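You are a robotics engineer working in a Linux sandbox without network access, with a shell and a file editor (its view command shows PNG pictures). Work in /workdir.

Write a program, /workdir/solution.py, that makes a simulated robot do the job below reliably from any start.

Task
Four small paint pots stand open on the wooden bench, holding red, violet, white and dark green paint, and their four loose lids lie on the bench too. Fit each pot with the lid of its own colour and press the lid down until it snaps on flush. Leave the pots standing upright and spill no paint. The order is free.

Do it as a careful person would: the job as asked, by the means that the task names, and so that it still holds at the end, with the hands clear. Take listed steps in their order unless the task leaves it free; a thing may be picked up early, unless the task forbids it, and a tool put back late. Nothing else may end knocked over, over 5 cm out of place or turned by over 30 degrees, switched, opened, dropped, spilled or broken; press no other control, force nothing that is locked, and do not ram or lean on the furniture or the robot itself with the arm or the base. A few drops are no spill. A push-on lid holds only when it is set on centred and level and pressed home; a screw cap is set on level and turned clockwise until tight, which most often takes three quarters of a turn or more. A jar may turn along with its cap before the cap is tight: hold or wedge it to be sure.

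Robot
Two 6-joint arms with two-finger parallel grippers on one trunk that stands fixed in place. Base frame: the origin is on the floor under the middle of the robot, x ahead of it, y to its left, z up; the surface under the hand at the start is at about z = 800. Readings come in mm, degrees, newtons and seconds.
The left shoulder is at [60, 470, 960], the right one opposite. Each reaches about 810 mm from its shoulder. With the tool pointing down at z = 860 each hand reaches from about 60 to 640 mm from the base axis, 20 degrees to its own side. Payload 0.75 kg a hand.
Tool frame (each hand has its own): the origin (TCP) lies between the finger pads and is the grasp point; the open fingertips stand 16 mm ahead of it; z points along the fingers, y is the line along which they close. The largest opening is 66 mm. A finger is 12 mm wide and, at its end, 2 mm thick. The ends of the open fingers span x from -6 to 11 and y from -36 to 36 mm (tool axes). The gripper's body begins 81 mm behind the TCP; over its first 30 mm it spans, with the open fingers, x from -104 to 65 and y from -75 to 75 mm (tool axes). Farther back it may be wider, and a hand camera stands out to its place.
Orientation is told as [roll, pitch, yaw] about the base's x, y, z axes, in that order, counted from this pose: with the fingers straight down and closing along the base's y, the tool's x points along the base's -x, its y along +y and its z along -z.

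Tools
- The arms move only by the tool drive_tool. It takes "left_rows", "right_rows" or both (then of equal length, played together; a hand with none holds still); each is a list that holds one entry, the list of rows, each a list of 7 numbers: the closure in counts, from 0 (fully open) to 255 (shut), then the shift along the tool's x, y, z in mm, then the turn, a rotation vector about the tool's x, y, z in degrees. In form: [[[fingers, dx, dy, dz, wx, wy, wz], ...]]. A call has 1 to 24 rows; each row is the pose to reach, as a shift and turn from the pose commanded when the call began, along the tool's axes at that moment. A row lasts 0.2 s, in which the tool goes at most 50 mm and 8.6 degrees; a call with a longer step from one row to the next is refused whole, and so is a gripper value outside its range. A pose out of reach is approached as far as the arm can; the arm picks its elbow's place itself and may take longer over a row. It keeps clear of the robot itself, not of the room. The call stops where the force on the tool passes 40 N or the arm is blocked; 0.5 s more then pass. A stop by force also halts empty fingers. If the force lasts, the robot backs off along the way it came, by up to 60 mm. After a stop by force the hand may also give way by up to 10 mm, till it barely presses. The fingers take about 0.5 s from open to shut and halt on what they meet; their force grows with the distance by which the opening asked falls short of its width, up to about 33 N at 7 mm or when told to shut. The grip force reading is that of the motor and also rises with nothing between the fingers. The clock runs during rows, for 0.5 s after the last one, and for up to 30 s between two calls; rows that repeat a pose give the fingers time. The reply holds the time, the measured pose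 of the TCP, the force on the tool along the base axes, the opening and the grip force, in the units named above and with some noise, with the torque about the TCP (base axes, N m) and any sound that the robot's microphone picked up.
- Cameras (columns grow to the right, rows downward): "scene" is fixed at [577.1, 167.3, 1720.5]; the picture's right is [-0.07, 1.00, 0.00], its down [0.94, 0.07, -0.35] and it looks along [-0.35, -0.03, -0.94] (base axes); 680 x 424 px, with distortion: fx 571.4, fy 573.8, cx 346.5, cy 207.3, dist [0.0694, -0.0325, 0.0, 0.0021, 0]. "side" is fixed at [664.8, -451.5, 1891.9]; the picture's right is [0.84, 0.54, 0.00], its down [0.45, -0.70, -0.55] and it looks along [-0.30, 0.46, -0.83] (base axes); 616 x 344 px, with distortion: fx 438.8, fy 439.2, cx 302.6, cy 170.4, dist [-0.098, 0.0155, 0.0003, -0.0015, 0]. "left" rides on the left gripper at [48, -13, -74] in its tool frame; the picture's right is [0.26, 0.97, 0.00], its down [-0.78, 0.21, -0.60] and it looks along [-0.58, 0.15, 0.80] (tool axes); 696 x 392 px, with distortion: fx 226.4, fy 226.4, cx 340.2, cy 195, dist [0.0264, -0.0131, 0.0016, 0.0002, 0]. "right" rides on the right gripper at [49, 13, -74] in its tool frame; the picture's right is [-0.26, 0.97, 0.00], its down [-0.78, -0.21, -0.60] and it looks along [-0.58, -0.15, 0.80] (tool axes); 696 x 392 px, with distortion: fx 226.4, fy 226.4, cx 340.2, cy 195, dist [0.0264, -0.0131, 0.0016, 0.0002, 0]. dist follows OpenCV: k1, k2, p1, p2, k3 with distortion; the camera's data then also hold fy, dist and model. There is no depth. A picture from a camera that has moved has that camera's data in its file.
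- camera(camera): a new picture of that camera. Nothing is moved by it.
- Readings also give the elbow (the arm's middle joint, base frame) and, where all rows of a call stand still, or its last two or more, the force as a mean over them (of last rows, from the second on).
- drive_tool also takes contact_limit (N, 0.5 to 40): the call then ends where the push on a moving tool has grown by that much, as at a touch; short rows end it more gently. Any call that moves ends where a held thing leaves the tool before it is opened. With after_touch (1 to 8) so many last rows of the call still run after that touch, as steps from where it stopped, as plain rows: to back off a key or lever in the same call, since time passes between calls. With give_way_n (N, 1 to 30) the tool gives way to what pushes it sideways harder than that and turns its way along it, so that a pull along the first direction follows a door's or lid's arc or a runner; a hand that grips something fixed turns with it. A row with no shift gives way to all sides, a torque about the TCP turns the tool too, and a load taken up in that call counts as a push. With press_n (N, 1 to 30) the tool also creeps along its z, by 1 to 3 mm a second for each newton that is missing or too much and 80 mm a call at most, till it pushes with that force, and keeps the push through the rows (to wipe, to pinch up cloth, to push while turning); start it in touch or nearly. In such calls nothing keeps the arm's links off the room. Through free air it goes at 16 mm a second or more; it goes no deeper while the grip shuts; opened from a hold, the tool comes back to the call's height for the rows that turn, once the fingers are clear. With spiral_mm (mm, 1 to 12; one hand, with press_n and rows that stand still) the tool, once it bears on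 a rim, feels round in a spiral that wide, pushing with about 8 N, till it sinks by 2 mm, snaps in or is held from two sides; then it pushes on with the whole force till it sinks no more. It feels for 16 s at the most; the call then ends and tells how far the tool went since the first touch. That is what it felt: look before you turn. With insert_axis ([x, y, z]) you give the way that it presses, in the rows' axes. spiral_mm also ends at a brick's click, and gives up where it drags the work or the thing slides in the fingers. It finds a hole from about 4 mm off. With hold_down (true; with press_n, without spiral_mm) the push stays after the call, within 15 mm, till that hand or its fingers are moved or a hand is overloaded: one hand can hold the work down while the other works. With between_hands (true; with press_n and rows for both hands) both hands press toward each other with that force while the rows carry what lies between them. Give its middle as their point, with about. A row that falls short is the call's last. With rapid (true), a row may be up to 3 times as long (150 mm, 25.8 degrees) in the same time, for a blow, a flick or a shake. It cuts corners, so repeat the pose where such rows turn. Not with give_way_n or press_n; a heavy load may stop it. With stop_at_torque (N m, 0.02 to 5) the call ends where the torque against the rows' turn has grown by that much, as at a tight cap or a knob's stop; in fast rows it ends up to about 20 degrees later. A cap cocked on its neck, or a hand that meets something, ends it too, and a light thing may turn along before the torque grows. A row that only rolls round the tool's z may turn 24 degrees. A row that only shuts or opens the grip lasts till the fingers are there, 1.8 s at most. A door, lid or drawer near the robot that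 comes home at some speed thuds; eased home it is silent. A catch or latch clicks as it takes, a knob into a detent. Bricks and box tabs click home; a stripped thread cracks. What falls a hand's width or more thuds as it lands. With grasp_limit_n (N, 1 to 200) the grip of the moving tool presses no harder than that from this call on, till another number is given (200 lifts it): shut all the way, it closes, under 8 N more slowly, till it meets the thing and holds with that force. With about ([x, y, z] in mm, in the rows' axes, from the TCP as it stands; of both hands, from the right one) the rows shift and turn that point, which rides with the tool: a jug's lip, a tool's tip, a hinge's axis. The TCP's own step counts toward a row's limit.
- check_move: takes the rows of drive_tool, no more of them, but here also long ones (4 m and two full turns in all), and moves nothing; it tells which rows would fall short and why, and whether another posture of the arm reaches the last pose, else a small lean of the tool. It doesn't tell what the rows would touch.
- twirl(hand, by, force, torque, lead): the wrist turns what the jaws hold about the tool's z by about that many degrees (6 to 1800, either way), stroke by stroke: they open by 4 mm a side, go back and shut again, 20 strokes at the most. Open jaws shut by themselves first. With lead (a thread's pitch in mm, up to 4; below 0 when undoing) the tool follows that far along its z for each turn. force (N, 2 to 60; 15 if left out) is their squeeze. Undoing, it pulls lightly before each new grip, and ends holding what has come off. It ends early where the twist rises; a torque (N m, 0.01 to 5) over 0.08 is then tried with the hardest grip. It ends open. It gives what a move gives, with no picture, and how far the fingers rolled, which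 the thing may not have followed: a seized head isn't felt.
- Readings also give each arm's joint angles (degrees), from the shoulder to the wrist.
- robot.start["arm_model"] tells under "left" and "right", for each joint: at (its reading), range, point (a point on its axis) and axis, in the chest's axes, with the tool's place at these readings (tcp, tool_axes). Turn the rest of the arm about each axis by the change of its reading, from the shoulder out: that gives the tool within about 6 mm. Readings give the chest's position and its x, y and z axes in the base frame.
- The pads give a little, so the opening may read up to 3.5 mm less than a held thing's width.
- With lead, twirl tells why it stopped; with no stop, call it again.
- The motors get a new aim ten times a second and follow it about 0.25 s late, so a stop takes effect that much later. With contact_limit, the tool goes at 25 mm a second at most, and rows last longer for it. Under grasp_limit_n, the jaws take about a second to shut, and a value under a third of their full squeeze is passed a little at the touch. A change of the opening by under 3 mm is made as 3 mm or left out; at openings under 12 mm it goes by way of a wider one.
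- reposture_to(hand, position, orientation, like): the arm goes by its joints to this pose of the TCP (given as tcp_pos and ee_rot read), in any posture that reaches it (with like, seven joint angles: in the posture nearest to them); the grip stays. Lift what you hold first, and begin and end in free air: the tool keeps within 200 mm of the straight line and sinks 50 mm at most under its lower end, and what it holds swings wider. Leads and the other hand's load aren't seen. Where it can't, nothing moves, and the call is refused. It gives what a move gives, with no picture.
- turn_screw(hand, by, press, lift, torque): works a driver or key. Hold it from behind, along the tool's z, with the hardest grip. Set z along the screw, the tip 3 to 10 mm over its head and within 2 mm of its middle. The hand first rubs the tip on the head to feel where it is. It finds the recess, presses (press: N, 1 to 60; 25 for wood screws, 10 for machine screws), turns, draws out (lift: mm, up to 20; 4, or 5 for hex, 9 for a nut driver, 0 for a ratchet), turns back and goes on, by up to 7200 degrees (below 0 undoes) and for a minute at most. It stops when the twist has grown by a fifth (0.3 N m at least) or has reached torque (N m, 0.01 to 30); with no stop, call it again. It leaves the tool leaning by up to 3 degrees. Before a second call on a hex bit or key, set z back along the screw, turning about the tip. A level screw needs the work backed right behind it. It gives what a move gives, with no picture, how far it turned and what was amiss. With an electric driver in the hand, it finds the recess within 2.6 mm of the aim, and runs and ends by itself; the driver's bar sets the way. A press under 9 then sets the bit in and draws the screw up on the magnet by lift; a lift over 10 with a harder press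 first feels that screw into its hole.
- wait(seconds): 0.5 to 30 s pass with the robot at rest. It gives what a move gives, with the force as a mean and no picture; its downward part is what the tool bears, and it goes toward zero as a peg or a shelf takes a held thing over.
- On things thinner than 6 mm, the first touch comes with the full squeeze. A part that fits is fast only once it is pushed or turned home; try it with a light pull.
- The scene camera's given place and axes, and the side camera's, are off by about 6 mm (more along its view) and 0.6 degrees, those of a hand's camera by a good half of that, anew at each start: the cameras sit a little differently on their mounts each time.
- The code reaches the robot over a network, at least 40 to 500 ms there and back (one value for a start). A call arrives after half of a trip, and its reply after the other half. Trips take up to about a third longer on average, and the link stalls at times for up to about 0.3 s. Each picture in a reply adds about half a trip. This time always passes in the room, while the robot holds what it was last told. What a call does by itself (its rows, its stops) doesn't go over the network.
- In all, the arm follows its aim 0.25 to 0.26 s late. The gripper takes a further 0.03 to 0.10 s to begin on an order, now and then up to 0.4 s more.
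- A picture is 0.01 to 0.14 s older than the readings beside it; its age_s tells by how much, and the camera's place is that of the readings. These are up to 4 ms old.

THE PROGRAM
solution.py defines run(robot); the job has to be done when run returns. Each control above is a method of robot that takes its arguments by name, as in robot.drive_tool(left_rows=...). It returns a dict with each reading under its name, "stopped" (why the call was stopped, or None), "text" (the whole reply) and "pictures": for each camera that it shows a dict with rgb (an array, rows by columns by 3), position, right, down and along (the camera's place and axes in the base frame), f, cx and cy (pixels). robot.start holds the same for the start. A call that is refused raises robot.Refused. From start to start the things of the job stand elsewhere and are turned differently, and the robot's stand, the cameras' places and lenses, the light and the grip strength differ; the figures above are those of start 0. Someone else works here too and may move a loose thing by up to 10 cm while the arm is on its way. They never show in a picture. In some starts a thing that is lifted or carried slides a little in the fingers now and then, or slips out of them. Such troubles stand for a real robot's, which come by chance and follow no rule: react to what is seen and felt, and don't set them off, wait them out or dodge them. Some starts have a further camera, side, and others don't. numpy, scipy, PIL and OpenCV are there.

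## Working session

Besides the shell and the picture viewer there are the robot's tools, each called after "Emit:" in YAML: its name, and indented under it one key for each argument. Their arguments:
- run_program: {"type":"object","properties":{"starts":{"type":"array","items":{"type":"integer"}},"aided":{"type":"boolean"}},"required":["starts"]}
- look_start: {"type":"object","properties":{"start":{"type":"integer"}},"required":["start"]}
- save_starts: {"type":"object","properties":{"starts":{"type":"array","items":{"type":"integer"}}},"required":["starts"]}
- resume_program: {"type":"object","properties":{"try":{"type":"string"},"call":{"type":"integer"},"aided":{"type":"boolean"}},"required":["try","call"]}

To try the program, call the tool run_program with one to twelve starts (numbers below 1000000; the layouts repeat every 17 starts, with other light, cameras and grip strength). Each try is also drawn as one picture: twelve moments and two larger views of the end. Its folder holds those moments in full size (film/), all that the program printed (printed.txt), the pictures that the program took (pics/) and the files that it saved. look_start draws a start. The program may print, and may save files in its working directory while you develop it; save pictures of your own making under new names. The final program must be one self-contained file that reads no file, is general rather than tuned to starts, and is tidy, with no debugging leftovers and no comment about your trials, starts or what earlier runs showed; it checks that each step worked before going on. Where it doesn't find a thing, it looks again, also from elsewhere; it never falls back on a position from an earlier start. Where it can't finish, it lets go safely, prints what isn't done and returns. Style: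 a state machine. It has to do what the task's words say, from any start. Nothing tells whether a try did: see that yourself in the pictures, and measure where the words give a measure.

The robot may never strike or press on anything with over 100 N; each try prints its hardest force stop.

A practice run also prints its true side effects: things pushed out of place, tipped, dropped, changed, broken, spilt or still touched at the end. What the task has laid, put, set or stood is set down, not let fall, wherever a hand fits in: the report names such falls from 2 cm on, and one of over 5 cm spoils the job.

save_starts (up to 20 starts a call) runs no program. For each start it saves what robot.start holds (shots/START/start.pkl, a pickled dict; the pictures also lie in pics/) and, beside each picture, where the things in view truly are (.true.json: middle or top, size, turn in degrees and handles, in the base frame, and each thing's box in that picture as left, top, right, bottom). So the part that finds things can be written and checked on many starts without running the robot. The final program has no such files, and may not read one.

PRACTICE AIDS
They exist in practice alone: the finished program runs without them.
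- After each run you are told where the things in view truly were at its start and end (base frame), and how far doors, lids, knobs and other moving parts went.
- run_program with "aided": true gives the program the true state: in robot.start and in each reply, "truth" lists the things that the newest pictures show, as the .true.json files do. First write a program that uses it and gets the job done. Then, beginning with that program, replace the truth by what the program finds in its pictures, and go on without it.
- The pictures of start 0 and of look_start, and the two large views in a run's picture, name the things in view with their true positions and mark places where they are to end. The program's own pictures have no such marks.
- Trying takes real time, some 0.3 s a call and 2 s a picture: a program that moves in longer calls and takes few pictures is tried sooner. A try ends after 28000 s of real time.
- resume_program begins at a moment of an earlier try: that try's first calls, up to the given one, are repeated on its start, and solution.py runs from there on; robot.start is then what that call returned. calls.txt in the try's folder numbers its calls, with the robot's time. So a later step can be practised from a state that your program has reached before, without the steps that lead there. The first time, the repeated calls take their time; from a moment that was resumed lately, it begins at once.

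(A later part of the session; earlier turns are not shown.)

```bash
cd /workdir; cat src/c_see.py
```

```text
# ---------------------------------------------------------------- outlines

def contrast(shade):
    """Matrix that keeps differences in colour and only a share of those in brightness."""
    return np.eye(3) - (1 - shade) / 3


def find_edges(view, points, reach, shade):
    """The strongest edge within reach of each point of a closed outline: its pixel, the normal and a weight.

    Colours are counted from the one inside the outline, so light and shadow on the thing itself change only the brightness.
    """
    pixels = view.project(points)
    along = np.roll(pixels, -1, 0) - np.roll(pixels, 1, 0)
    normals = along[:, ::-1] * [1, -1] / (np.linalg.norm(along, axis=1, keepdims=True) + 1e-9)
    steps = np.arange(-reach - 2, reach + 2.1, 0.25)
    grid = pixels[:, None] + steps[:, None] * normals[:, None]
    inside = colours_at(view, np.array([part * points + (1 - part) * points.mean(0) for part in (0.6, 0.7, 0.8, 0.9)]))
    own = np.median(inside, 0) + 9 if len(inside) else np.ones(3)
    colours = sample(view.rgb.astype(np.float32), grid) * own.mean() / own
    colours *= 90 / (colours.mean((1, 2), keepdims=True) + 8)
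    profiles = ndimage.gaussian_filter1d(colours @ contrast(shade), 1.0, axis=0, mode="wrap")
    slopes = np.linalg.norm(ndimage.gaussian_filter1d(profiles, 2.5, axis=1, order=1, mode="nearest"), axis=2) * 4
    peaks = (slopes >= np.roll(slopes, 1, 1)) & (slopes > np.roll(slopes, -1, 1)) & (np.abs(steps) <= reach)
    best = np.argmax(peaks * slopes * np.exp(-0.5 * (steps / reach) ** 2), 1).clip(1, len(steps) - 2)
    before, top, after = (slopes[np.arange(len(points)), best + k] for k in (-1, 0, 1))
    offsets = steps[best] + 0.125 * (after - before) / np.maximum(2 * top - before - after, 1e-6)
    seen = peaks.any(1) & (sample(view.free, grid).min(1) > 0)
    return pixels + np.where(seen, offsets, 0)[:, None] * normals, normals, seen * top / np.hypot(top, 3.0)


def fit_outline(views, shape, start, spread):
    """Pose of a shape whose outline meets the edges in the views, and the share that does in each."""
    rim = outline(shape.radius, 160)[0]
    values = np.zeros(6)
    for reach in (6, 3, 2, 2):
        edges = [find_edges(view, carry(nudged(start, values), rim), reach, shape.shade) for view in views]

        def gaps(values):
            points = carry(nudged(start, values), rim)
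            return np.array([((view.project(points) - pixels) * normals).sum(1) for view, (pixels, normals, _) in zip(views, edges)])

        weights = np.array([weight for *_, weight in edges])
        values = robust_fit(lambda v: gaps(v).ravel(), values, spread, reach / 5, 3, weights.ravel() ** 2 / 4)
    return nudged(start, values), ((np.abs(gaps(values)) < 1.0) * weights).mean(1)


# ---------------------------------------------------------------- finding things

@dataclass(frozen=True)
class Shape:
    """The top outline of a kind of thing."""
    name: str
    radius: float
    height: float
    shade: float  # how much its contrast in brightness counts when it is measured


LOOSE_LID = Shape("lid", LID_RADIUS, BENCH_Z + LID_HEIGHT, 1.0)
OPEN_POT = Shape("pot", POT_RADIUS, BENCH_Z + POT_HEIGHT, 0.0)
LIDDED_POT = Shape("lidded pot", LID_RADIUS, BENCH_Z + POT_HEIGHT + LID_HEIGHT - LID_OVERLAP, 1.0)

# Tints (log of red and of blue over green), counted from the tint of the bench.
TINTS = {"red": (0.95, 0.2), "violet": (-0.11, 0.68), "white": (-0.28, 0.24), "dark green": (-0.9, 0.07)}
WOOD_TINT = 0.2  # bare wood stays within this
# The same for the lit part of a lid's top, and the log of its brightness over the bench's.
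LID_PAINTS = {"red": (0.79, 0.2, -0.6), "violet": (-0.11, 0.6, -0.5), "white": (-0.26, 0.27, 0.2), "dark green": (-0.69, 0.09, -0.9)}

# How far a fit may shift and turn a thing that stands on the bench; seen from close by, its size tells its distance.
LEVEL = [9, 9, 0.2, 0.01, 0.01, 9]
LEVEL_CLOSE = [9, 9, 0.5, 0.2, 0.2, 9]


@dataclass
class Sighting:
    shape: Shape
    colour: str  # None for a tint that is none of the paints
    place: np.ndarray
    score: float


def level_grid(area, height, step=1.0):
    x, y = np.meshgrid(np.arange(area[0], area[1], step), np.arange(area[2], area[3], step), indexing="ij")
    return np.stack([x, y, np.full(x.shape, height)], -1)


def edge_map(views, grid):
    """Directions of the edges in colour (as complex numbers of twice the angle) on a level grid."""
    edges, cover = np.zeros(grid.shape[:2], complex), np.zeros(grid.shape[:2])
    for view in views:
        pixels = view.project(grid)
        flat = cv2.GaussianBlur(np.log(sample(view.rgb.astype(np.float32), pixels) + 8) @ contrast(0.1), (0, 0), 1.3)
        along_x, along_y = np.gradient(flat, axis=(0, 1))
        sight = view.pose[:3, 3] - grid
        sharpness = np.minimum(view.focus[0] * sight[..., 2] / (sight ** 2).sum(-1), 1.0) ** 2
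        weight = cv2.erode(sample(view.free, pixels), np.ones((7, 7), np.uint8)) * sharpness
        edges += weight * ((along_x + 1j * along_y) ** 2).sum(-1) / ((along_x ** 2 + along_y ** 2).sum(-1) + 0.015 ** 2)
        cover += weight
    return edges / (cover + 0.15)


def outline_peaks(views, shape, area, least_score=0.42):
    """Poses at which the views show the outline of a shape, the clearest first, each with its score."""
    margin = 34
    grid = level_grid(np.add(area, [-margin, margin, -margin, margin]), shape.height)
    edges = edge_map(views, grid)
    parts = edges.real.astype(np.float32), edges.imag.astype(np.float32)
    rim, normals = outline(shape.radius, 360)
    yaws, scores = np.arange(-45, 45, 7.5), []
    for yaw in yaws:
        x, y, _ = np.rint(rim @ turn(0, 0, yaw).T).astype(int).T + margin
        template = np.zeros((2 * margin + 1,) * 2, complex)
        np.add.at(template, (x, y), ((normals[:, 0] + 1j * normals[:, 1]) * np.exp(1j * np.radians(yaw))) ** 2 / len(rim))
        scores.append(sum(cv2.filter2D(part, -1, kernel.astype(np.float32)) for part, kernel in zip(parts, (template.real, template.imag))))
    inner = np.s_[margin:-margin, margin:-margin]
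    best, turns = np.max(scores, 0)[inner], np.argmax(scores, 0)[inner]
    peaks = np.argwhere((best == ndimage.maximum_filter(best, 41)) & (best > least_score))
    found = [(flat_pose(*grid[inner][i, j], yaws[turns[i, j]]), best[i, j]) for i, j in peaks]
    return sorted(found, key=lambda peak: -peak[1])


def tint(colour):
    logs = np.log(colour + 8.0)
    return logs[..., [0, 2]] - logs[..., [1]]


def colours_at(view, points):
    pixels = view.project(points.reshape(1, -1, 3))
    return sample(view.rgb, pixels)[sample(view.free, pixels) > 0].astype(float)


def bench_colour(view):
    wood = colours_at(view, level_grid((300, 530, -400, 500), BENCH_Z, 8.0))
    return np.median(wood, 0) if len(wood) > 20 else None


def tint_of(views, place):
    """Tint within an outline, counted from the bench's; darker pixels are preferred, as they do not glare."""
    inside = carry(place, level_grid((-14, 15, -14, 15), 0.0, 2.0))
    tints = []
    for view in views:
        seen, wood = colours_at(view, inside), bench_colour(view)
        if len(seen) > 80 and wood is not None:
            tints.append(tint(np.percentile(seen, 35, 0)) - tint(wood))
    return np.median(tints, 0) if tints else np.zeros(2)


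def find_things(views, area):
    """The lids and pots that the views show in an area."""
    peaks = [(shape, place, score) for shape in (OPEN_POT, LIDDED_POT, LOOSE_LID) for place, score in outline_peaks(views, shape, area)]
    # The top of a lid on a pot can pass for a rim, and the paint in a pot for a lid on the bench.
    precedence = {LIDDED_POT: 0.28, OPEN_POT: 0.2, LOOSE_LID: 0.0}
    peaks.sort(key=lambda peak: -peak[2] - precedence[peak[0]])
    found = []
    for shape, place, score in peaks:
        seen = tint_of(views, place)
        if np.linalg.norm(seen) > WOOD_TINT and all(distance(place, other.place) > 42 for other in found):
            colour = min(TINTS, key=lambda name: np.linalg.norm(seen - TINTS[name]))
            found.append(Sighting(shape, colour if np.linalg.norm(seen - TINTS[colour]) < np.linalg.norm(seen) else None, place, score))
    return found


def around(place, reach):
    x, y = np.rint(place[:2, 3])
    return x - reach, x + reach, y - reach, y + reach


def on_bench(lid):
    return lid[2, 3] < BENCH_Z + POT_HEIGHT / 2


def lies_flat(lid):
    return lid[2, 3] < LOOSE_LID.height + 3 and tilt_of(lid) < 3


def in_sight(view, place, radius):
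    """The share of an outline that lies in a view and is not hidden by the hand."""
    return sample(view.free, view.project(carry(place, outline(radius + 3, 32)[0]))[None]).mean()


def measure_pot(views, place, least_sight=0.5):
    """Exact pose of an open pot's rim near a guess, or None unless every view that should show it does."""
    views = [view for view in views if in_sight(view, place, POT_RADIUS) > least_sight]
    if not views:
        return None
    place = fit_outline(views, OPEN_POT, place, LEVEL)[0]
    agreed = all(outline_peaks([view], OPEN_POT, around(place, 2), 0.52 * in_sight(view, place, POT_RADIUS)) for view in views)
    return place if agreed else None


def measure_lid(view, place):
    """Exact pose of a level lid near a guess, turned as nearly like the guess as it can be, and the share of
    its outline that is seen; or None and 0. It may lie on top of another lid, or of a rim."""
    fits = []
    for rise in (0.0, 4.5):
        shape = replace(LOOSE_LID, height=(LOOSE_LID if on_bench(place) else LIDDED_POT).height + rise)
        for peak, _ in outline_peaks([view], shape, around(place, 10), least_score=0.35):
            start = min(quarters(peak), key=lambda turned: abs(pose_gap(place, turned)[5]))
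            lid, shares = fit_outline([view], shape, start, LEVEL_CLOSE)
            fits.append((shares[0] - 0.02 * rise, lid, shares[0]))
    return max(fits, key=lambda fit: fit[0], default=(0, None, 0))[1:]


def is_underside(view, lid, suspected):
    """A lid's top is plain paint with a few chips; its underside is mottled all over, though glare may hide some of that."""
    pixels = view.project(carry(lid, level_grid((-19, 19, -19, 19), 0.0, 0.6)))
    shades = cv2.GaussianBlur(np.log(sample(view.grey, pixels) + 8), (0, 0), 1.0)
    return np.mean(np.abs(shades - ndimage.median_filter(shades, 15)) > 0.1) > (0.19 if suspected else 0.27)


def paint_of(view, lid, colours):
    """Which of some colours a lid's top has, seen from close by and perhaps half in the hand's shadow."""
    seen, wood = colours_at(view, carry(lid, level_grid((-20, 21, -20, 21), 0.0, 2.0))), bench_colour(view)
    if len(seen) < 80 or wood is None:
        return None
    paint = np.percentile(seen, 65, 0)
    looks = np.r_[tint(paint) - tint(wood), np.log((paint.mean() + 8) / (wood.mean() + 8))]
    return min(colours, key=lambda colour: np.linalg.norm((looks - LID_PAINTS[colour]) * [1, 1, 0.25]))


class LidFace:
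    """The pattern on a lid's top, by which the lid is followed between the fingers in any light."""

    STEP = 0.6

    def __init__(self, view, place):
        self.grid = self.level(LID_RADIUS + 1, LID_RADIUS + 1)
        pattern, seen = self.pattern(view, place, self.grid)
        self.inside = seen & ((np.abs(self.grid / (LID_RADIUS - 1.8)) ** SQUARENESS).sum(-1) < 1)
        self.known = pattern * self.inside[..., None]

    def level(self, reach_x, reach_y):
        x, y = (self.STEP * (np.rint(reach / self.STEP) + 0.5) for reach in (reach_x, reach_y))
        return level_grid((-x + self.STEP / 2, x, -y + self.STEP / 2, y), 0.0, self.STEP)

    @staticmethod
    def pattern(view, place, grid):
        """Slopes of brightness in the plane of a lid, strong ones all alike, and where that plane is seen."""
        pixels = view.project(carry(place, grid))
        slopes = np.stack(np.gradient(cv2.GaussianBlur(np.log(sample(view.grey, pixels) + 8), (0, 0), 1.0)), -1)
        seen = sample(view.free, pixels) > 0
        return slopes / np.sqrt((slopes ** 2).sum(-1, keepdims=True) + 0.04 ** 2) * seen[..., None], seen

    def search(self, view, planes, reach_x, reach_y):
        """The best match within some reach of any of the given poses, in their planes."""
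        wide = self.level(LID_RADIUS + 1 + reach_x, LID_RADIUS + 1 + reach_y)
        middle = (np.array(wide.shape[:2]) - self.grid.shape[:2]) / 2
        matches = []
        for plane in planes:
            scores = cv2.matchTemplate(self.pattern(view, plane, wide)[0], self.known, cv2.TM_CCORR)
            shift = (np.unravel_index(scores.argmax(), scores.shape) - middle) * self.STEP
            matches.append((scores.max(), nudged(plane, [*shift, 0, 0, 0, 0])))
        return max(matches, key=lambda match: match[0])[1]

    def fit(self, view, guess):
        """Exact pose of the pattern near a guess, and how alike it is there (1 at most)."""
        def found(values):
            return self.pattern(view, nudged(guess, values), self.grid)[0][self.inside].ravel()

        known = self.known[self.inside]
        weights = np.repeat((known ** 2).sum(1), 2) / 30
        values = robust_fit(lambda v: found(v) - known.ravel(), np.zeros(6), [3, 3, 3, 2, 5, 5], 0.3, 9, weights, step=0.25)
        best = found(values)
        return nudged(guess, values), best @ known.ravel() / (np.linalg.norm(best) * np.linalg.norm(known) + 1e-9)

    def find_held(self, view, guess):
        """Pose of a lid between the fingers, where it can slide along its x and z and tip about its y; or None."""
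        planes = [nudged(guess, [0, 0, depth, 0, tip, 0]) for depth, tip in product(range(-8, 9, 2), range(-36, 37, 4))]
        starts = guess, self.search(view, planes, 18, 4)
        place, likeness = max((self.fit(view, start) for start in starts), key=lambda match: match[1])
        return place if likeness > 0.25 else None


def recognise(faces, view, guess, reach):
    """Which of a lid's four quarter turns shows within some reach of a guess, and its pose; or None twice."""
    tilts = (0, 0), (7, 0), (-7, 0), (0, 7), (0, -7)
    planes = [nudged(guess, [0, 0, depth, *tilt, yaw]) for depth, tilt, yaw in product(np.linspace(-0.7, 0.7, 7) * reach, tilts, (-6, 0, 6))]
    matches = [(face, *face.fit(view, face.search(view, planes, reach, reach))) for face in faces]
    *_, (_, _, second), (face, place, best) = sorted(matches, key=lambda match: match[2])
    return (face, place) if 2 * best - second > 0.47 else (None, None)


def clutter(views, points):
    """The share of some points on the bench that is not bare wood; all of it if they are not seen."""
    shares = []
    for view in views:
        seen, wood = colours_at(view, points), bench_colour(view)
        if len(seen) > 0.7 * points[..., 0].size and wood is not None:
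            shares.append(np.mean(np.linalg.norm(tint(seen) - tint(wood), axis=1) > WOOD_TINT))
    return np.median(shares) if shares else 1.0
```

```bash
cd /workdir; cat src/d_arm.py; cat dev/wrap.py dev/dragtest.py dev/t55.py dev/t49.py
```

```text
# ---------------------------------------------------------------- moving an arm

CLEAR_Z = 882.0  # the lowest point of a travelling hand stays above this


class Setback(Exception):
    """A step did not go as it should; the arm is at rest."""


class Arm:
    """One arm, steered joint by joint.

    Friction keeps a joint still as long as its aim leads it by an amount within a band. To move, the aim
    leads by the band's edge; to stay, by its middle. The edges are learned from every move.
    """

    ROW_SHIFT, ROW_TURN, CALL_ROWS = 25.0, 7.0, 24
    STIFFNESS = np.array([1.5, 4.6, 4.0, 0.8, 1.0, 0.3])  # N m for each degree by which an aim leads

    def __init__(self, robot, hand):
        self.robot, self.hand = robot, hand
        self.side = 1 if hand == "left" else -1
        self.chain = Chain(robot.start, hand)
        self.calibration = Calibration(self.chain, inverse(self.chain.tool) @ View(robot.start["pictures"][hand]).pose)
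        self.edges = np.array([[-0.2, -2.1, -1.2, -0.2, -0.35, -0.25], [0.2, -0.2, 0.0, 0.2, 0.4, 0.25]])
        self.bias = np.zeros(6)  # by how much the camera's given place differs from the arm's readings, in joint angles
        self.closure = 0
        self.grip = None  # pose of the held lid in the tool's frame
        self.face = None  # its LidFace, if its top faces the hand
        self.snapped = False
        self.at_home = False
        self.last_view = None
        self.read(robot.start)
        self.aim = self.joints

    def joints_in(self, reply):
        """Joint angles from the tool's pose in a reply, which is told more finely than they are."""
        rotation = Rotation.from_euler("xyz", reply[self.hand + "_ee_rot"], degrees=True).as_matrix() @ TOOL_DOWN
        rough = np.array(reply[self.hand + "_joint angles"])[Chain.MOVING]
        return self.chain.approach(pose(reply[self.hand + "_tcp_pos"], rotation), rough)[0]

    def read(self, reply):
        self.joints = self.joints_in(reply)
        if reply.get("stopped"):
            self.aim = self.joints
        self.opening = reply[self.hand + "_gripper_width"]
        if self.grip is not None:
            self.listen(reply)
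            if not self.holds_lid:
                raise Setback("the lid has slipped out of the fingers")

    def listen(self, reply):
        self.snapped |= any("heard" in line and "snap" in line for line in reply["text"].splitlines())

    def tool_at(self, joints):
        return self.calibration.tool(joints + self.bias)

    @property
    def tool(self):
        return self.tool_at(self.joints)

    @property
    def holds_lid(self):
        return self.closure > 0 and self.opening > LID_RADIUS + POT_RADIUS - 1.5

    def load(self, joints):
        """How a posture scales each joint's band: the shoulder's grows with the reach."""
        tool = self.chain.forward(joints)[0]
        scale = np.ones(6)
        scale[1] = np.linalg.norm((carry(tool, np.array([0, 0, -100.0])) - self.chain.points[1])[:2]) / 420
        return scale

    def lead(self, joints, way):
        """By how much the aims have to lead for a way of -1 (down), 0 (still) or 1 (up) in each joint."""
        low, high = self.edges * self.load(joints)
        return (low + high) / 2 + (high - low) / 2 * way

    def send(self, aims):
        """Drive through joint aims, a row for each and more where they lie far apart. False on a stop."""
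        spaced = [self.aim]
        for aim in aims:
            spaced += self.rows_between(spaced[-1], aim, 45.0, 8.2)
        self.at_home = False
        for first in range(1, len(spaced), self.CALL_ROWS):
            part = spaced[first:first + self.CALL_ROWS]
            steps = inverse(self.chain.forward(self.aim)[0]) @ self.chain.forward(np.array(part))[0]
            rows = [[self.closure, *step[:3, 3].tolist(), *turn_vector(step[:3, :3]).tolist()] for step in steps]
            reply = self.robot.drive_tool(**{self.hand + "_rows": [rows]})
            self.aim = part[-1]
            self.read(reply)
            if reply["stopped"]:
                return False
        return True

    def rows_between(self, start, end, shift, angle=ROW_TURN):
        """Joint angles from one posture to another, spaced to fit into rows."""
        tools = self.chain.forward(np.linspace(start, end, 9))[0]
        gaps = np.array([pose_gap(a, b) for a, b in zip(tools, tools[1:])])
        count = 8 * max(np.linalg.norm(gaps[:, :3], axis=1).max() / shift, np.linalg.norm(gaps[:, 3:], axis=1).max() / angle)
        return list(np.linspace(start, end, int(count) + 2)[1:])

    def follow(self, postures, shift=ROW_SHIFT, touching=False):
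        """Take the joints through postures and leave them at rest. False if the robot stopped on the way."""
        path = [self.joints]
        for posture in postures:
            path += self.rows_between(path[-1], posture, shift)
        ways = [np.clip((b - a) / 0.02, -1, 1) for a, b in zip(path, path[1:])]
        aims = [joints + self.lead(joints, way) for joints, way in zip(path[1:], ways)]
        if not self.send(aims + [aims[-1]] * 2 + [path[-1] + self.lead(path[-1], 0)]):
            return False
        if touching:
            return True
        # A joint that went steadily one way at the end shows that edge of its band.
        travel = path[-1] - path[max(len(path) - 4, 0)]
        shown = (aims[-1] - self.joints) / self.load(self.joints)
        for k in np.flatnonzero((np.abs(travel) > 0.5) & (ways[-1] * np.sign(travel) == 1)):
            edge = int(travel[k] > 0)
            self.edges[edge, k] += np.clip(0.3 * (shown[k] - self.edges[edge, k]), -0.2, 0.2)
        return True

    def move(self, postures, shift=ROW_SHIFT):
        """Follow postures through free air. Friction alone can set off a force stop, so one is not final."""
        for _ in range(3):
            if self.follow(postures, shift):
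                return
            nearest = np.argmin([np.abs(posture - self.joints).max() for posture in postures])
            postures = postures[min(nearest + 1, len(postures) - 1):]
        raise Setback("the arm is blocked")

    def swung(self, joints, height):
        """Posture in which the shoulder alone has taken the tool so much higher."""
        goal = self.tool_at(joints)[2, 3] + height
        joints = joints.copy()
        for _ in range(3):
            joints[1] += (goal - self.tool_at(joints)[2, 3]) / self.chain.forward(joints)[1][2, 1]
        return joints

    def raised(self, joints, height):
        """Posture with the tool straight above its place; it tips with the shoulder, so the elbow stays bent."""
        swung = self.swung(joints, height)
        goal = pose(self.tool_at(joints)[:3, 3] + height * UP, self.tool_at(swung)[:3, :3])
        straight = self.joints_for(goal, swung)
        return swung if straight is None else straight

    def shortfall(self, joints):
        """By how much a posture is too low to travel over the pots."""
        return max(CLEAR_Z - carry(self.tool_at(joints), OPEN_HAND)[:, 2].min(), 0.0)

    def rise(self):
        height = self.shortfall(self.joints)
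        if height > 8:
            self.move([self.raised(self.joints, height * part) for part in (0.1, 0.3, 0.6, 1.0)], 15)

    def travel(self, goal):
        """Go up, across and straight down to a posture."""
        self.rise()
        height = self.shortfall(goal)
        above = self.raised(goal, height)
        self.move([self.swung(joints, self.shortfall(joints)) for joints in np.linspace(self.joints, above, 7)[1:]])
        if height > 1:
            self.move([self.raised(goal, height * part) for part in (0.6, 0.3, 0.0)], 12)

    def reach(self, tool):
        """Bring the tool to a pose close by, aiming off by as much as it falls short."""
        goal = aim = self.joints_for(tool, self.joints)
        if goal is None:
            raise Setback("the hand cannot get there")
        for _ in range(4):
            self.move([aim], 8)
            if np.abs(pose_gap(tool, self.tool)).max() < 1.2:
                return
            aim = aim + 0.8 * (goal - self.joints)

    def settle(self, posture):
        """Go slowly to a posture that lies a little beyond a touch."""
        self.follow([posture], 4, touching=True)

    def descend(self, tool, touching):
        """Come straight down on a pose from just above it; with touching, until the fingertips rest on the bench."""
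        joints = self.joints_for(tool)
        if joints is None:
            raise Setback("the hand cannot get there")
        self.move([self.raised(joints, 8)], 6)
        if not touching:
            self.reach(tool)
            return
        if self.tool[2, 3] > tool[2, 3] + 16:
            raise Setback("something is in the way of the fingers")
        for depth in (4.5, 8.5):
            if self.tool[2, 3] > tool[2, 3] + 1:
                self.settle(self.raised(joints, -depth))

    def bear(self, posture, force):
        """Push straight down from a posture, each joint taking its share. False on a stop.

        The push eases off within the same call, because a snap between two calls would not be heard.
        """
        torques = -force * self.chain.forward(posture)[1][2] * 180 / np.pi / 1000
        idle = posture + self.lead(posture, np.eye(6)[1] * np.sign(torques[1]))
        full, eased = (idle + share * torques / self.STIFFNESS for share in (1.0, 0.4))
        return self.send([*np.linspace(self.aim, full, 4)[1:], *[full] * 6, eased, eased])

    def landing(self, joints, goal):
        """Posture in which the shoulder alone has brought the held lid down to the height of a goal."""
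        for _ in range(2):
            joints = self.swung(joints, goal[2, 3] - (self.tool_at(joints) @ self.grip)[2, 3])
        return joints

    def line_up(self, goal):
        """Trim the wrist, which has the least friction, until the held lid will land on a goal just below it."""
        def error(joints):
            return pose_gap(goal, self.tool_at(self.landing(joints, goal)) @ self.grip)[[0, 1, 5]]

        def within(tolerance):
            miss = error(self.joints)
            return np.hypot(*miss[:2]) < tolerance and abs(miss[2]) < 1 + tolerance

        for attempt in range(10):
            if within(0.3 + 0.04 * attempt):
                self.look()
                if within(0.6 + 0.04 * attempt):
                    return
            start, miss = self.joints, error(self.joints)
            slopes = np.transpose([error(start + 0.1 * step) - miss for step in np.eye(6)[3:]]) / 0.1
            trim = np.r_[0, 0, 0, -np.linalg.solve(slopes, miss)]
            trim[np.abs(trim) < [0, 0, 0, 0.05, 0.05, 0.6]] = 0
            gap = (self.tool_at(start + trim) @ self.grip)[2, 3] - goal[2, 3]
            self.follow([start + trim if 3.5 < gap < 11 else self.swung(start + trim, 7 - gap)], 2)

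    def relax(self):
        """Stop pushing."""
        self.send([self.joints + self.lead(self.joints, 0)] * 2)

    def set_fingers(self, closure):
        self.closure = closure
        self.send([self.aim] * 3)

    def let_go(self):
        self.grip = self.face = None
        self.snapped = False
        self.set_fingers(0)

    def home(self):
        """Go to the waiting pose beside the work, where the commanded pose becomes exactly known."""
        self.rise()
        position = [250.0, self.side * 420.0, 1060.0]
        self.aim = self.chain.approach(pose(position, TOOL_DOWN), [15.0, -10, 100, 0, 90, 15])[0]
        self.read(self.robot.reposture_to(hand=self.hand, position=position, orientation=[0.0, 0.0, 0.0],
                                          like=np.insert(self.aim, 2, 0.0).tolist()))
        self.at_home = True

    def joints_for(self, tool, guess=None):
        """Posture for a pose of the tool, within the joints' ranges; or None."""
        if guess is None:
            bearing = np.degrees(np.arctan2(*(tool[:2, 3] - self.chain.points[1, :2])[::-1]))
            guess = [-self.side * bearing, 25, 65, 0, 75, (self.side * (azimuth_of(tool) - bearing) + 180) % 360 - 180]
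        joints = self.calibration.joints_for(tool, guess)
        low, high = self.chain.limits
        return joints - self.bias if joints is not None and np.all((joints > low + 8) & (joints < high - 8)) else None

    def mask_hand(self, view, grip=None):
        """Mark what the fingers hide in a view, and what a lid with that pose in the tool's frame hides."""
        solids = [finger_points(side, self.opening) for side in (1, -1)]
        if grip is not None:
            rim = outline(LID_RADIUS + 1, 24)[0]
            solids.append(carry(grip, np.r_[rim, rim - LID_HEIGHT * UP]))
        view.free = 1 - view.hidden_by([carry(inverse(self.calibration.seat()), solid) for solid in solids], 4)

    def look(self):
        """A picture from the hand at rest. If it holds a lid, the lid is found anew between the fingers."""
        self.read(self.robot.wait(seconds=0.5))
        reply = self.robot.camera(camera=self.hand)
        view = View(reply["pictures"][self.hand])
        view.joints = self.chain.approach(view.pose @ inverse(self.calibration.read_seat), self.joints)[0]
        self.bias = view.joints - self.joints
        view.pose = self.tool @ self.calibration.seat()
        self.mask_hand(view)
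        if self.face is not None:
            self.listen(reply)
            lid = self.face.find_held(view, self.tool @ self.grip)
            if lid is None:
                raise Setback("the lid is not seen between the fingers")
            self.grip = inverse(self.tool) @ lid
            self.mask_hand(view, self.grip)
        self.last_view = view
        return view


# ======== development wrapper
import pickle, sys, time, traceback
np.set_printoptions(precision=2, suppress=True, linewidth=220)
import builtins, io, re
TRACE = io.StringIO()
def print(*a, **k): builtins.print(*a, file=TRACE)
LOG = []; TRUTH = {}; JOB = [None]; LIKE = []
class Spy:
    def __init__(s, r): s.r = r; s.start = r.start; s.Refused = r.Refused; s.n = 0; s.take(r.start)
    def take(s, rep):
        for t in rep.get('truth') or []: TRUTH[t['name']] = t
    def __getattr__(s, name):
        f = getattr(s.r, name)
        def g(**k):
            rep = f(**k); s.n += 1; s.take(rep)
            if name != 'camera': s.last = rep
            if rep.get('stopped'): print('      STOP', s.n, rep['stopped'])
            for l in rep['text'].splitlines():
                if 'heard' in l: print('      ', l)
            return rep
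        return g
def truth(c):
    l, p = TRUTH.get(f'{c} pot lid'), TRUTH.get(f'{c} paint pot')
    return '' if not (l and p) else f"T {np.array(l['centre'][:2]) - p['centre'][:2]} z {l['centre'][2]} tilt {l.get('tilt')} dyaw {square_angle(l['yaw'] - p['yaw'])} pot {p['centre']} {p.get('tilt')}"
def trace(cls, name, before=None, after=None):
    f = cls[name] if isinstance(cls, dict) else getattr(cls, name)
    def g(self, *a, **k):
        m = before and before(self, *a)
        r = f(self, *a, **k)
        after and after(self, r, m, *a)
        return r
    g.__name__ = name
    if isinstance(cls, dict): cls[name] = g
    else: setattr(cls, name, g)
def lidstate(a):
    j = JOB[0]
    if a.grip is None or j.station is None: return ''
    g = pose_gap(j.station.lid, a.tool @ a.grip); d = pose_gap(np.eye(4), inverse(planned_grip(j.plan.lean)) @ a.grip)
    return f'lid-goal {g} grip {d.round(1)}'
STATES = 'prepare choose search drag find_lid grasp find_pot bring turn_over set_on press regrip release check recover put_down finish'.split()
def on_state(j, n):
    STATE[0] = n
    print(f'[{j.robot.n}] {n}', j.colour, j.arm.hand, j.plan and (j.plan.lean, round(float(j.plan.cost), 1), 'RELAY' * j.plan.relay), '' if j.station is None or n not in ('grasp', 'set_on') else f'c{j.station.cost:.1f} q{j.station.joints.round()}')
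STATE = [None]
for n in STATES: trace(Job, n, before=lambda j, n=n: on_state(j, n))
def on_look(a, v, m):
    j = JOB[0]; st = sys._getframe(2).f_code.co_name
    LOG.append(dict(kind='look', n=a.robot.n, hand=a.hand, state=STATE[0], colour=j.colour, view={k: x for k, x in v.__dict__.items() if k not in ('looks', 'spots', 'grey')}, grip=a.grip, grip0=m, opening=a.opening, values=a.calibration.values.copy(), shift=a.calibration.shift,
                    goal=j.station and j.station.lid, pot=j.pot, lean=j.plan and j.plan.lean, truth=dict(TRUTH)))
    if st != 'tour' and sys._getframe(3).f_code.co_name != 'tour': print(f'    look {a.robot.n}', lidstate(a), f'w{a.opening}', LIKE, truth(j.colour) if STATE[0] in ('set_on', 'press', 'regrip', 'check') else '')
    LIKE.clear()
trace(Arm, 'look', before=lambda a: a.grip, after=on_look)
def on_bear(a, r, m, posture, force=0):
    F = np.array(a.robot.last[a.hand + '_contact_force'])
    LOG.append(dict(kind='bear', n=a.robot.n, hand=a.hand, posture=posture, force=force, aim=a.aim, joints=a.joints, edges=a.edges.copy(), F=F, M=a.robot.last[a.hand + '_moment']))
    print(f'    bear {force} F{F} moved {pose_gap(a.tool_at(posture), a.tool)[:3]} dq {a.joints - posture}')
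trace(Arm, 'bear', after=on_bear); trace(Arm, 'settle', after=on_bear)
trace(Arm, 'send', after=lambda a, r, m, *x: LOG.append(dict(kind='send', n=a.robot.n, ok=r, hand=a.hand, aim=a.aim, joints=a.joints, held=a.grip is not None, w=a.opening)))
trace(LidFace, 'fit', after=lambda f, r, m, *x: LIKE.append(round(float(r[1]), 2)))
def on_recognise(faces, r, m, view, guess, reach):
    print('    recognise', LIKE, None if r[0] is None else pose_gap(guess, r[1])); LIKE.clear()
trace(globals(), 'recognise', after=on_recognise)
def on_measure(views, r, m, place, *a):
    print('    measure', None if r is None else f'{r[:3, 3]} gap {pose_gap(place, r)}')
trace(globals(), 'measure_pot', after=on_measure); trace(globals(), 'measure_lid', after=lambda v, r, m, place: (on_measure(v, r[0], m, place), print('      share', round(r[1], 2))))
trace(globals(), 'is_underside', after=lambda v, r, m, *a: r and print('      UNDERSIDE'))
def on_line(a, r, m, goal):
    print(f'    line_up {a.robot.n - m} calls', pose_gap(goal, a.tool_at(a.landing(a.joints, goal)) @ a.grip), 'gap', ((a.tool @ a.grip) - goal)[2, 3].round(1))
trace(Arm, 'line_up', before=lambda a, g: a.robot.n, after=on_line)
trace(Arm, 'reach', before=lambda a, g: a.robot.n, after=lambda a, r, m, goal: print(f'    reach {a.hand} {a.robot.n - m} calls', pose_gap(goal, a.tool), a.joints.round()))
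def on_note(b, r, m, sightings):
    if STATE[0] in ('prepare', 'search'):
        print('     seen', ' '.join(f'{s.shape.name[:3]}{len(s.shape.name)}/{str(s.colour)[:3]}{s.place[:2, 3].astype(int).tolist()}{s.score:.2f}' for s in sightings))
        print('     pots', {c[:3]: p[:2, 3].astype(int).tolist() for c, p in b.pots.items()}, 'lids', {c[:3]: p[:3, 3].astype(int).tolist() for c, p in b.lids.items()})
trace(Bench, 'note', after=on_note)
trace(Calibration, 'move_by', after=lambda c, r, m, shift: print('     shift', shift))
trace(Bench, 'bare_station', after=lambda b, r, m, *a: print('     bare', r and (r.lid[:2, 3], round(r.cost, 1)), a[3].arm.hand, a[3].lean))
def run(robot):
    spy = Spy(robot); JOB[0] = Job(spy); t = time.time()
    try: JOB[0].run()
    except Exception: traceback.print_exc(file=TRACE)
    finally:
        print('calls', spy.n, 'real', round(time.time() - t), {k: v for k, v in JOB[0].count.items() if k in ('setback', 'search') or k[0] in ('pick', 'relay')})
        pickle.dump(dict(start=robot.start, log=LOG), open('log2.pkl', 'wb'))
        open('trace.txt', 'w').write(TRACE.getvalue())
        lines = TRACE.getvalue().splitlines()
        builtins.print(sum('sits flush' in l for l in lines), 'flush;', '; '.join(l.strip()[:70] for l in lines if re.match(r'[a-z_]+: |Not |Traceback', l))[-700:])


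# ======== development: treat every lid as cramped once
DRAGGED = set()
_plans = Job.plans
Job.plans = lambda j, colour: _plans(j, colour) if colour in DRAGGED else []
def after_drag(j, r, m):
    DRAGGED.add(j.colour); print('    dragged', j.colour, j.bench.lids[j.colour][:2, 3], TRUTH.get(j.colour + ' pot lid'))
trace(Job, 'drag', after=after_drag)
trace(Bench, 'way_out', after=lambda b, r, m, c, *a: print('    way', b.lids[c][:2, 3], r and (r[0].hand, r[2][:2, 3], r[1][0].round(), tilt_of(r[0].tool_at(r[1][0])).round())))
trace(Arm, 'follow', after=lambda a, r, m, *x: STATE[0] == 'drag' and a.closure and print('      follow', r, a.tool[:3, 3], a.robot.last[a.hand + '_contact_force']))
from t49 import *
J,T,L=mkjob('028_start4'); J.align_hands(); J.bench.note_surveys()
J.bench.lids={'white':flat_pose(497,127,807,39)}
J.bench.pots['violet']=flat_pose(484,185,859.6,45); J.bench.pots['white']=flat_pose(445,62,859.6,33)
print(len(J.plans('white')))
t=time.time(); arm,P,place=J.bench.way_out('white',J.arms); print(time.time()-t,arm.hand,place[:3,3],np.array(P))
for q in P: tool=arm.tool_at(q); print(tool[:3,3],azimuth_of(tool),tilt_of(tool),clearance(tool,J.bench.pots.values(),SHUT_HAND))
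J.bench.lids['white']=place; print(sorted([(round(p.cost,1),p.arm.hand,p.lean,p.relay) for p in J.plans('white')])[:3])
# coverage: random lid places
rng=np.random.default_rng(0); n=0; stuck=0; cramped=0
for k in range(150):
    lid=flat_pose(rng.uniform(330,530),rng.uniform(-300,350),807,rng.uniform(0,90))
    d=min(distance(lid,p) for p in J.bench.pots.values())
    if d<53 or d>85: continue
    n+=1; J.bench.lids['white']=lid
    if not any(J.bench.pick_station(a,l,'white') for a in J.arms for l in LEANS):
        cramped+=1; w=J.bench.way_out('white',J.arms); stuck+=w is None; print(lid[:2,3],round(d),w and (w[0].hand,w[2][:2,3]))
print(n,cramped,stuck)
from lib import *
import types
# rebuild a job from a run's survey; test alignment, plans and relay spots offline
def mkjob(run):
    D=load2(run); L=[e for e in D['log'] if e['kind']=='look']
    J=Job(types.SimpleNamespace(start=D['start']))
    for a in J.arms:
        g=[e for e in L if e['state']=='prepare' and e['hand']==a.hand]; nx=[e for e in L if e['hand']==a.hand and e['n']>g[-1]['n']]
        a.calibration.values=nx[0]['values']; V=[mk(e['view']) for e in g]; a.calibration.views=V; a.calibration.place(V); J.bench.views[a.hand]=list(V); a.last_view=V[-1]
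    return J,g[-1]['truth'],L
if __name__=='__main__':
  for run in sys.argv[1:]:
    J,T,L=mkjob(run); t=time.time(); J.align_hands(); t1=time.time()-t
    l,r=(find_things(J.bench.views[h],BENCH_AREA) for h in HANDS)
    print(run,J.arms[0].calibration.shift,f'{t1:.1f}s',[round(distance(a.place,b.place)) for a in l for b in r if distance(a.place,b.place)<45])
    J.bench.note_surveys()
    t=time.time(); P=[min(J.plans(c),key=lambda p:p.cost) for c in COLOURS]; print('   ',[(p.colour[:3],p.arm.hand[0],p.lean,round(float(p.cost),1),p.relay) for p in P],f'{time.time()-t:.1f}s')
    for p in P:
        if p.relay:
            t=time.time(); o=J.onward_plan(p.colour); old=J.bench.lids.pop(p.colour); s=J.bench.bare_station(p.arm,planned_grip(p.lean),MIDDLE,o); J.bench.lids[p.colour]=s.lid; J.count['relay',p.colour]+=1
            q=min(J.plans(p.colour),key=lambda p:p.cost); print('      relay',p.colour,s.lid[:2,3],round(s.cost,1),'->',q.arm.hand,q.lean,round(q.cost,1),q.relay,f'{time.time()-t:.1f}s'); J.bench.lids[p.colour]=old
```

```bash
cd /workdir; cat src/a_geom.py src/b_cam.py
```

```text
"""Fit four paint pots with their own lids and press each lid home.

Lengths are in mm, angles in degrees, forces in N; a pose is a 4 x 4 matrix in the base frame.
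"""
from collections import Counter
from copy import copy
from dataclasses import dataclass, replace
from itertools import product

import cv2
import numpy as np
from scipy import ndimage
from scipy.spatial.transform import Rotation

COLOURS = ("red", "violet", "white", "dark green")
HANDS = ("left", "right")

# The bench and the things on it. Pots and lids are rounded squares (superellipses).
BENCH_Z = 800.0
BENCH_AREA = (230.0, 650.0, -520.0, 560.0)  # x and y range in which things are looked for
SQUARENESS = 3.3
LID_RADIUS, LID_HEIGHT = 26.9, 7.0
POT_RADIUS, POT_HEIGHT = 24.4, 59.6
LID_OVERLAP = 3.6  # how far a closed lid reaches down over the rim

# The gripper, in the tool's frame.
TIP_Z = 16.0
FULL_OPENING = 66.0
SHUT = 255
FINGER = ((16, -5, 7, 3), (0, -9, 11, 10), (-20, -16, 17, 19), (-45, -24, 24, 27), (-62, -28, 28, 30))  # z, x from, x to, thickness
BODY = (((-25, 25), (-78, 78), (-110, -70)), ((35, 66), (-32, 32), (-100, -55)), ((-104, -25), (-28, 28), (-125, -75)))

UP = np.array([0.0, 0.0, 1.0])
TOOL_DOWN = np.diag([-1.0, 1.0, -1.0])


# ---------------------------------------------------------------- geometry

def turn(*vector):
    """Rotation matrix of a rotation vector."""
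    return Rotation.from_rotvec(vector, degrees=True).as_matrix()


def turn_vector(matrix):
    return Rotation.from_matrix(matrix).as_rotvec(degrees=True)


def pose(position=(0, 0, 0), rotation=np.eye(3)):
    matrix = np.eye(4)
    matrix[:3, :3], matrix[:3, 3] = rotation, position
    return matrix


def flat_pose(x, y, z, yaw):
    return pose((x, y, z), turn(0, 0, yaw))


def shifted(matrix, shift):
    return pose(shift) @ matrix


def inverse(matrix):
    return np.linalg.inv(matrix)


def nudged(matrix, values):
    """A pose shifted and turned along its own axes."""
    return matrix @ pose(values[:3], turn(*values[3:6]))


def quarters(matrix):
    """A pose turned about its own z in the four ways that leave a square as it is."""
    return [nudged(matrix, [0, 0, 0, 0, 0, angle]) for angle in (0, 90, 180, 270)]


def carry(matrix, points):
    """Points given in a pose's frame, told in the frame of that pose."""
    return points @ matrix[:3, :3].T + matrix[:3, 3]


def pose_gap(start, goal):
    """Shift and turn (base axes) that lead from one pose to another."""
    return np.r_[goal[:3, 3] - start[:3, 3], turn_vector(goal[:3, :3] @ start[:3, :3].T)]


def distance(first, second):
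    """How far two poses lie apart, seen from above."""
    return np.linalg.norm(first[:2, 3] - second[:2, 3])


def yaw_of(matrix):
    return np.degrees(np.arctan2(matrix[1, 0], matrix[0, 0]))


def tilt_of(matrix):
    return np.degrees(np.arccos(np.clip(matrix[2, 2], -1, 1)))


def square_angle(angle):
    """An angle reduced to -45..45: a square looks the same every quarter turn."""
    return (angle + 45) % 90 - 45


def attitude(azimuth, lean):
    """Tool rotation: fingers down, leaning about their closing line towards the azimuth."""
    return turn(0, 0, azimuth) @ turn(0, -lean, 0) @ TOOL_DOWN


def azimuth_of(tool):
    return np.degrees(np.arctan2(-tool[0, 1], tool[1, 1]))


def outline(radius, count=96):
    """Points and outward normals of a rounded square in the plane z = 0."""
    angle = (np.arange(count) + 0.5) * 2 * np.pi / count
    way = np.stack([np.cos(angle), np.sin(angle), 0 * angle], 1)
    points = radius * way / (np.abs(way) ** SQUARENESS).sum(1, keepdims=True) ** (1 / SQUARENESS)
    normals = np.sign(way) * np.abs(way) ** (SQUARENESS - 1)
    return points, normals / np.linalg.norm(normals, axis=1, keepdims=True)


def finger_points(side, opening):
    """Points on one finger (side 1 or -1) in the tool's frame."""
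    return np.array([(x, side * (opening / 2 + y), z)
                     for z, x0, x1, thickness in FINGER for x in (x0, (x0 + x1) / 2, x1) for y in (0, thickness)], float)


def hand_points(opening):
    """Points all over the gripper, in the tool's frame."""
    boxes = [point for box in BODY for point in product(*(np.linspace(low, high, 2 + (high - low) // 15) for low, high in box))]
    return np.vstack([boxes, finger_points(1, opening), finger_points(-1, opening)])


OPEN_HAND, SHUT_HAND = hand_points(FULL_OPENING), hand_points(0.0)


def robust_fit(residuals, start, spread, scale, rounds, weights=1.0, step=1e-3):
    """Gauss-Newton fit with Cauchy weights and a prior of the given spread about zero."""
    values = np.array(start, float)
    spread = np.asarray(spread, float)
    for _ in range(rounds):
        now = residuals(values)
        slopes = np.stack([residuals(values + way) - residuals(values - way) for way in np.eye(len(values)) * step], 1) / (2 * step)
        weighted = slopes * (weights / (scale ** 2 + now ** 2))[:, None]
        values -= np.linalg.solve(weighted.T @ slopes + np.diag(spread ** -2), weighted.T @ now + values / spread ** 2)
    return values


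# ---------------------------------------------------------------- kinematics

class Chain:
    """The six moving joints of an arm: base, shoulder, elbow, forearm roll, wrist pitch, wrist roll."""

    MOVING = [0, 1, 3, 4, 5, 6]

    def __init__(self, start, hand):
        model = start["arm_model"][hand]
        chest = pose(start["chest position"], np.transpose(start["chest axes"]))
        axes = np.array(model["axis"])[self.MOVING] @ chest[:3, :3].T
        self.axes = axes / np.linalg.norm(axes, axis=1, keepdims=True)
        self.points = carry(chest, np.array(model["point"])[self.MOVING])
        self.origin = np.array(model["at"])[self.MOVING]
        self.limits = np.array(model["range"])[self.MOVING].T
        tool = chest @ pose(model["tcp"], np.transpose(model["tool_axes"]))
        self.tool = pose(tool[:3, 3], turn(*turn_vector(tool[:3, :3])))
        self.skews = [np.cross(np.eye(3), axis) for axis in self.axes]

    def forward(self, joints):
        """Tool pose and Jacobian (per degree) for one set of joint angles or a stack of them."""
        angles = np.radians(np.asarray(joints) - self.origin)
        frame = np.broadcast_to(np.eye(4), angles.shape[:-1] + (4, 4))
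        axes, points = [], []
        for k, skew in enumerate(self.skews):
            axes.append(frame[..., :3, :3] @ self.axes[k])
            points.append(frame[..., :3, :3] @ self.points[k] + frame[..., :3, 3])
            angle = angles[..., k, None, None]
            link = np.zeros(frame.shape)
            link[..., :3, :3] = np.eye(3) + np.sin(angle) * skew + (1 - np.cos(angle)) * (skew @ skew)
            link[..., :3, 3] = self.points[k] - link[..., :3, :3] @ self.points[k]
            link[..., 3, 3] = 1
            frame = frame @ link
        tool = frame @ self.tool
        axes = np.stack(axes, -2)
        levers = np.cross(axes, tool[..., None, :3, 3] - np.stack(points, -2)) * np.pi / 180
        return tool, np.concatenate([levers, axes], -1).swapaxes(-1, -2)

    def approach(self, goal, guess):
        """Joint angles near the guess that bring the tool nearest to the goal, and by how much it misses."""
        joints = np.array(guess, float)
        for _ in range(30):
            tool, jacobian = self.forward(joints)
            gap = pose_gap(tool, goal)
            miss = np.abs(gap).max()
            if miss < 1e-3:
                break
            step = np.linalg.solve(jacobian.T @ jacobian + min(1e-2, 1e-2 * miss) * np.eye(6), jacobian.T @ gap)
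            joints += step * min(1.0, 25 / np.abs(step).max())
        return joints, miss


# ---------------------------------------------------------------- pictures

class View:
    """A picture with its lens and the pose of its camera."""

    def __init__(self, picture):
        self.rgb = np.ascontiguousarray(picture["rgb"], dtype=np.uint8)
        self.grey = self.rgb.astype(np.float32).mean(2)
        axes = np.transpose([picture["right"], picture["down"], picture["along"]])
        self.pose = pose(picture["position"], turn(*turn_vector(axes)))
        self.focus = np.array([picture["f"], picture.get("fy", picture["f"])])
        self.centre = np.array([picture["cx"], picture["cy"]])
        self.distortion = np.array(picture.get("dist", [0.0] * 5), float)
        self.free = np.ones(self.rgb.shape[:2], np.uint8)  # where the gripper does not block the view

    def pixels(self, local):
        """Where points given in the camera's frame appear."""
        depth = np.maximum(local[..., 2], 1.0)
        x, y = local[..., 0] / depth, local[..., 1] / depth
        r2 = np.minimum(x * x + y * y, 4.0)
        k1, k2, p1, p2, k3 = self.distortion
        gain = 1 + r2 * (k1 + r2 * (k2 + r2 * k3))
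        bent = [x * gain + 2 * p1 * x * y + p2 * (r2 + 2 * x * x), y * gain + p1 * (r2 + 2 * y * y) + 2 * p2 * x * y]
        return np.stack(bent, -1) * self.focus + self.centre

    def project(self, points):
        return self.pixels(carry(inverse(self.pose), points))

    def rays(self, pixels):
        """Unit rays through pixels, in the camera's frame."""
        lens = np.array([[self.focus[0], 0, self.centre[0]], [0, self.focus[1], self.centre[1]], [0, 0, 1]])
        flat = cv2.undistortPoints(np.reshape(pixels, (-1, 1, 2)).astype(float), lens, self.distortion).reshape(-1, 2)
        rays = np.c_[flat, np.ones(len(flat))]
        return rays / np.linalg.norm(rays, axis=1, keepdims=True)

    def hidden_by(self, solids, margin):
        """Mask of the pixels that convex solids (corner points in the camera's frame) cover."""
        mask = np.zeros(self.free.shape, np.uint8)
        for corners in solids:
            cv2.fillConvexPoly(mask, cv2.convexHull(np.rint(self.pixels(corners)).astype(np.int32)), 1)
        return cv2.dilate(mask, np.ones((2 * margin + 1,) * 2, np.uint8))


def sample(image, pixels):
    """Image values at a grid of pixel positions; zero outside the image."""
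    pixels = np.clip(pixels, -5000, 5000).astype(np.float32)
    return cv2.remap(image, pixels[..., 0], pixels[..., 1], cv2.INTER_LINEAR)


class Calibration:
    """Finds how the tool and its camera truly stand, from features that the hand's pictures share.

    The unknowns are the offset of each joint, its sag under the arm's weight, the camera's seat on the
    gripper and the height of the bench. Features on the bench must meet there; others must have rays that meet.
    """

    SPREAD = np.array([0.01, 1.5, 1.5, 3, 3, 3] + [0.01, 0.5, 0.5, 0.5, 0.5, 0.01] + [0.4] * 3 + [4] * 3 + [3.0])
    PARTNERS = 8
    MATCHES_PER_PAIR = 120
    LEAST_GAIN = 0.12

    def __init__(self, chain, seat):
        self.chain = chain
        self.read_seat = seat
        self.values = np.zeros(len(self.SPREAD))
        self.shift = np.zeros(3)  # along the bench, which a hand's own pictures cannot tell
        self.views = []
        self.pairs = np.zeros((0, 2), int)
        self.rays = np.zeros((0, 2, 3))
        self.detector = cv2.SIFT_create(1500, contrastThreshold=0.012, edgeThreshold=8)

    def joint_error(self, joints, values):
        weight_lever = self.chain.forward(joints)[1][..., 2, :] / 7
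        return values[:6] + values[6:12] * weight_lever

    def tool(self, joints, values=None):
        """True pose of the tool at joint readings, with the bench at BENCH_Z."""
        values = self.values if values is None else values
        return shifted(self.chain.forward(joints + self.joint_error(joints, values))[0], self.shift + values[18] * UP)

    def joints_for(self, tool, guess):
        """Joint readings at which the tool truly has a pose, or None."""
        true_joints, miss = self.chain.approach(shifted(tool, -self.shift - self.values[18] * UP), guess)
        if miss > 0.01:
            return None
        joints = true_joints
        for _ in range(3):
            joints = true_joints - self.joint_error(joints, self.values)
        return joints

    def seat(self, values=None):
        values = self.values if values is None else values
        return pose(values[15:18], turn(*values[12:15])) @ self.read_seat

    def add(self, view):
        """Match a new view with the earlier ones that stand nearest and with a few others."""
        spots, looks = self.detector.detectAndCompute(cv2.cvtColor(view.rgb, cv2.COLOR_RGB2GRAY), view.free)
        small = [k for k, spot in enumerate(spots) if spot.size < 12]
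        if len(small) < 10:
            return
        view.spots = view.rays(np.array([spots[k].pt for k in small]) - 0.25)  # SIFT tells a quarter pixel too much
        view.looks = np.sqrt(looks[small] / looks[small].sum(1, keepdims=True))
        order = np.argsort([np.linalg.norm(pose_gap(view.pose, old.pose) * [1, 1, 1, 2, 2, 2]) for old in self.views])
        picks = np.unique(np.geomspace(1, max(len(order), 1), self.PARTNERS).astype(int)) - 1
        for k in order if len(order) <= self.PARTNERS else order[picks]:
            old = self.views[k]
            likeness = view.looks @ old.looks.T
            best = likeness.argmax(1)
            second, first = np.sqrt(np.maximum(2 - 2 * np.partition(likeness, -2, 1)[:, -2:], 1e-9)).T
            moved = np.linalg.norm(view.spots - old.spots[best], axis=1) > 0.01
            good = np.flatnonzero((likeness.argmax(0)[best] == np.arange(len(best))) & (first < 0.75 * second) & moved)
            good = good[np.argsort(first[good])][:self.MATCHES_PER_PAIR]
            self.pairs = np.r_[self.pairs, np.tile([len(self.views), k], (len(good), 1))]
            self.rays = np.r_[self.rays, np.stack([view.spots[good], old.spots[best[good]]], 1)]
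        self.views.append(view)

    def lines(self, values, which):
        """Origins and directions of both rays of the chosen matches."""
        cameras = (self.tool(np.array([view.joints for view in self.views]), values) @ self.seat(values))[self.pairs[which]]
        return cameras[..., :3, 3], np.einsum("npij,npj->npi", cameras[..., :3, :3], self.rays[which])

    def misses(self, values, which):
        """By how many pixels the rays of matches pass each other."""
        origins, ways = self.lines(values, which)
        across = np.cross((origins[:, 1] - origins[:, 0])[:, None], ways)
        return (across[:, 0] * ways[:, 1]).sum(1) / np.sqrt((across ** 2).sum((1, 2)) + 1e-3) * self.views[0].focus[0]

    def crossings(self, values, which):
        """Where the rays of matches cross, and by how many pixels a millimetre of height shows there."""
        origins, ways = self.lines(values, which)
        across = np.cross(ways[:, 0], ways[:, 1])
        parallax = np.linalg.norm(across, axis=1) + 1e-9
        lengths = (np.cross(origins[:, 1] - origins[:, 0], ways[:, 1]) * across).sum(1) / parallax ** 2
        points = origins[:, 0] + ways[:, 0] * lengths[:, None]
        return points, self.views[0].focus[0] * parallax / np.maximum(lengths, 50) / np.sqrt(2)

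    def fit(self, scale, with_bench=True):
        """Improve the unknowns with the matches that agree to about so many pixels."""
        meeting = np.flatnonzero(np.abs(self.misses(self.values, slice(None))) < 6 * scale)
        points, gain = self.crossings(self.values, meeting)
        low = with_bench & (gain > self.LEAST_GAIN) & (np.abs(points[:, 2] - BENCH_Z) < 2.5)

        def residuals(values):
            heights = self.crossings(values, meeting[low])[0][:, 2] - BENCH_Z
            return np.r_[self.misses(values, meeting), heights * gain[low]]

        self.values = robust_fit(residuals, self.values, self.SPREAD, scale, rounds=3)
        self.place(self.views)

    def place(self, views):
        for view in views:
            view.pose = self.tool(view.joints) @ self.seat()

    def move_by(self, shift):
        self.shift = self.shift + shift
        self.place(self.views)

    def bench_height(self):
        """Height of the lowest crowded level among the matched features."""
        points, gain = self.crossings(self.values, np.abs(self.misses(self.values, slice(None))) < 0.6)
        x, _, z = points.T
        heights = z[(gain > self.LEAST_GAIN) & (np.abs(z - BENCH_Z) < 30) & (x > BENCH_AREA[0] + 70)]
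        if len(heights) < 20:
            return None
        crowd = (np.abs(heights[:, None] - heights) < 1.0).sum(1)
        level = heights[crowd >= 0.3 * crowd.max()].min()
        for _ in range(3):
            level = np.median(heights[np.abs(heights - level) < 2.0])
        return level

    def solve(self):
        """Fit the unknowns afresh. False if the pictures do not bear the result out."""
        if len(self.pairs) < 200:
            return False
        self.values = np.zeros(len(self.SPREAD))
        for scale in (4, 2, 1, 0.4):
            self.fit(scale, with_bench=False)
        height = self.bench_height()
        if height is None:
            return False
        self.values[18] += BENCH_Z - height
        self.fit(0.3)
        return np.mean(np.abs(self.misses(self.values, slice(None))) < 0.5) > 0.4

    def improve(self, views):
        """Take in new views, but for those with the arm nearly straight, where its readings are poor."""
        for view in views:
            if view.joints[2] > 33:
                self.add(view)
        self.fit(0.3)
        self.place(views)
```

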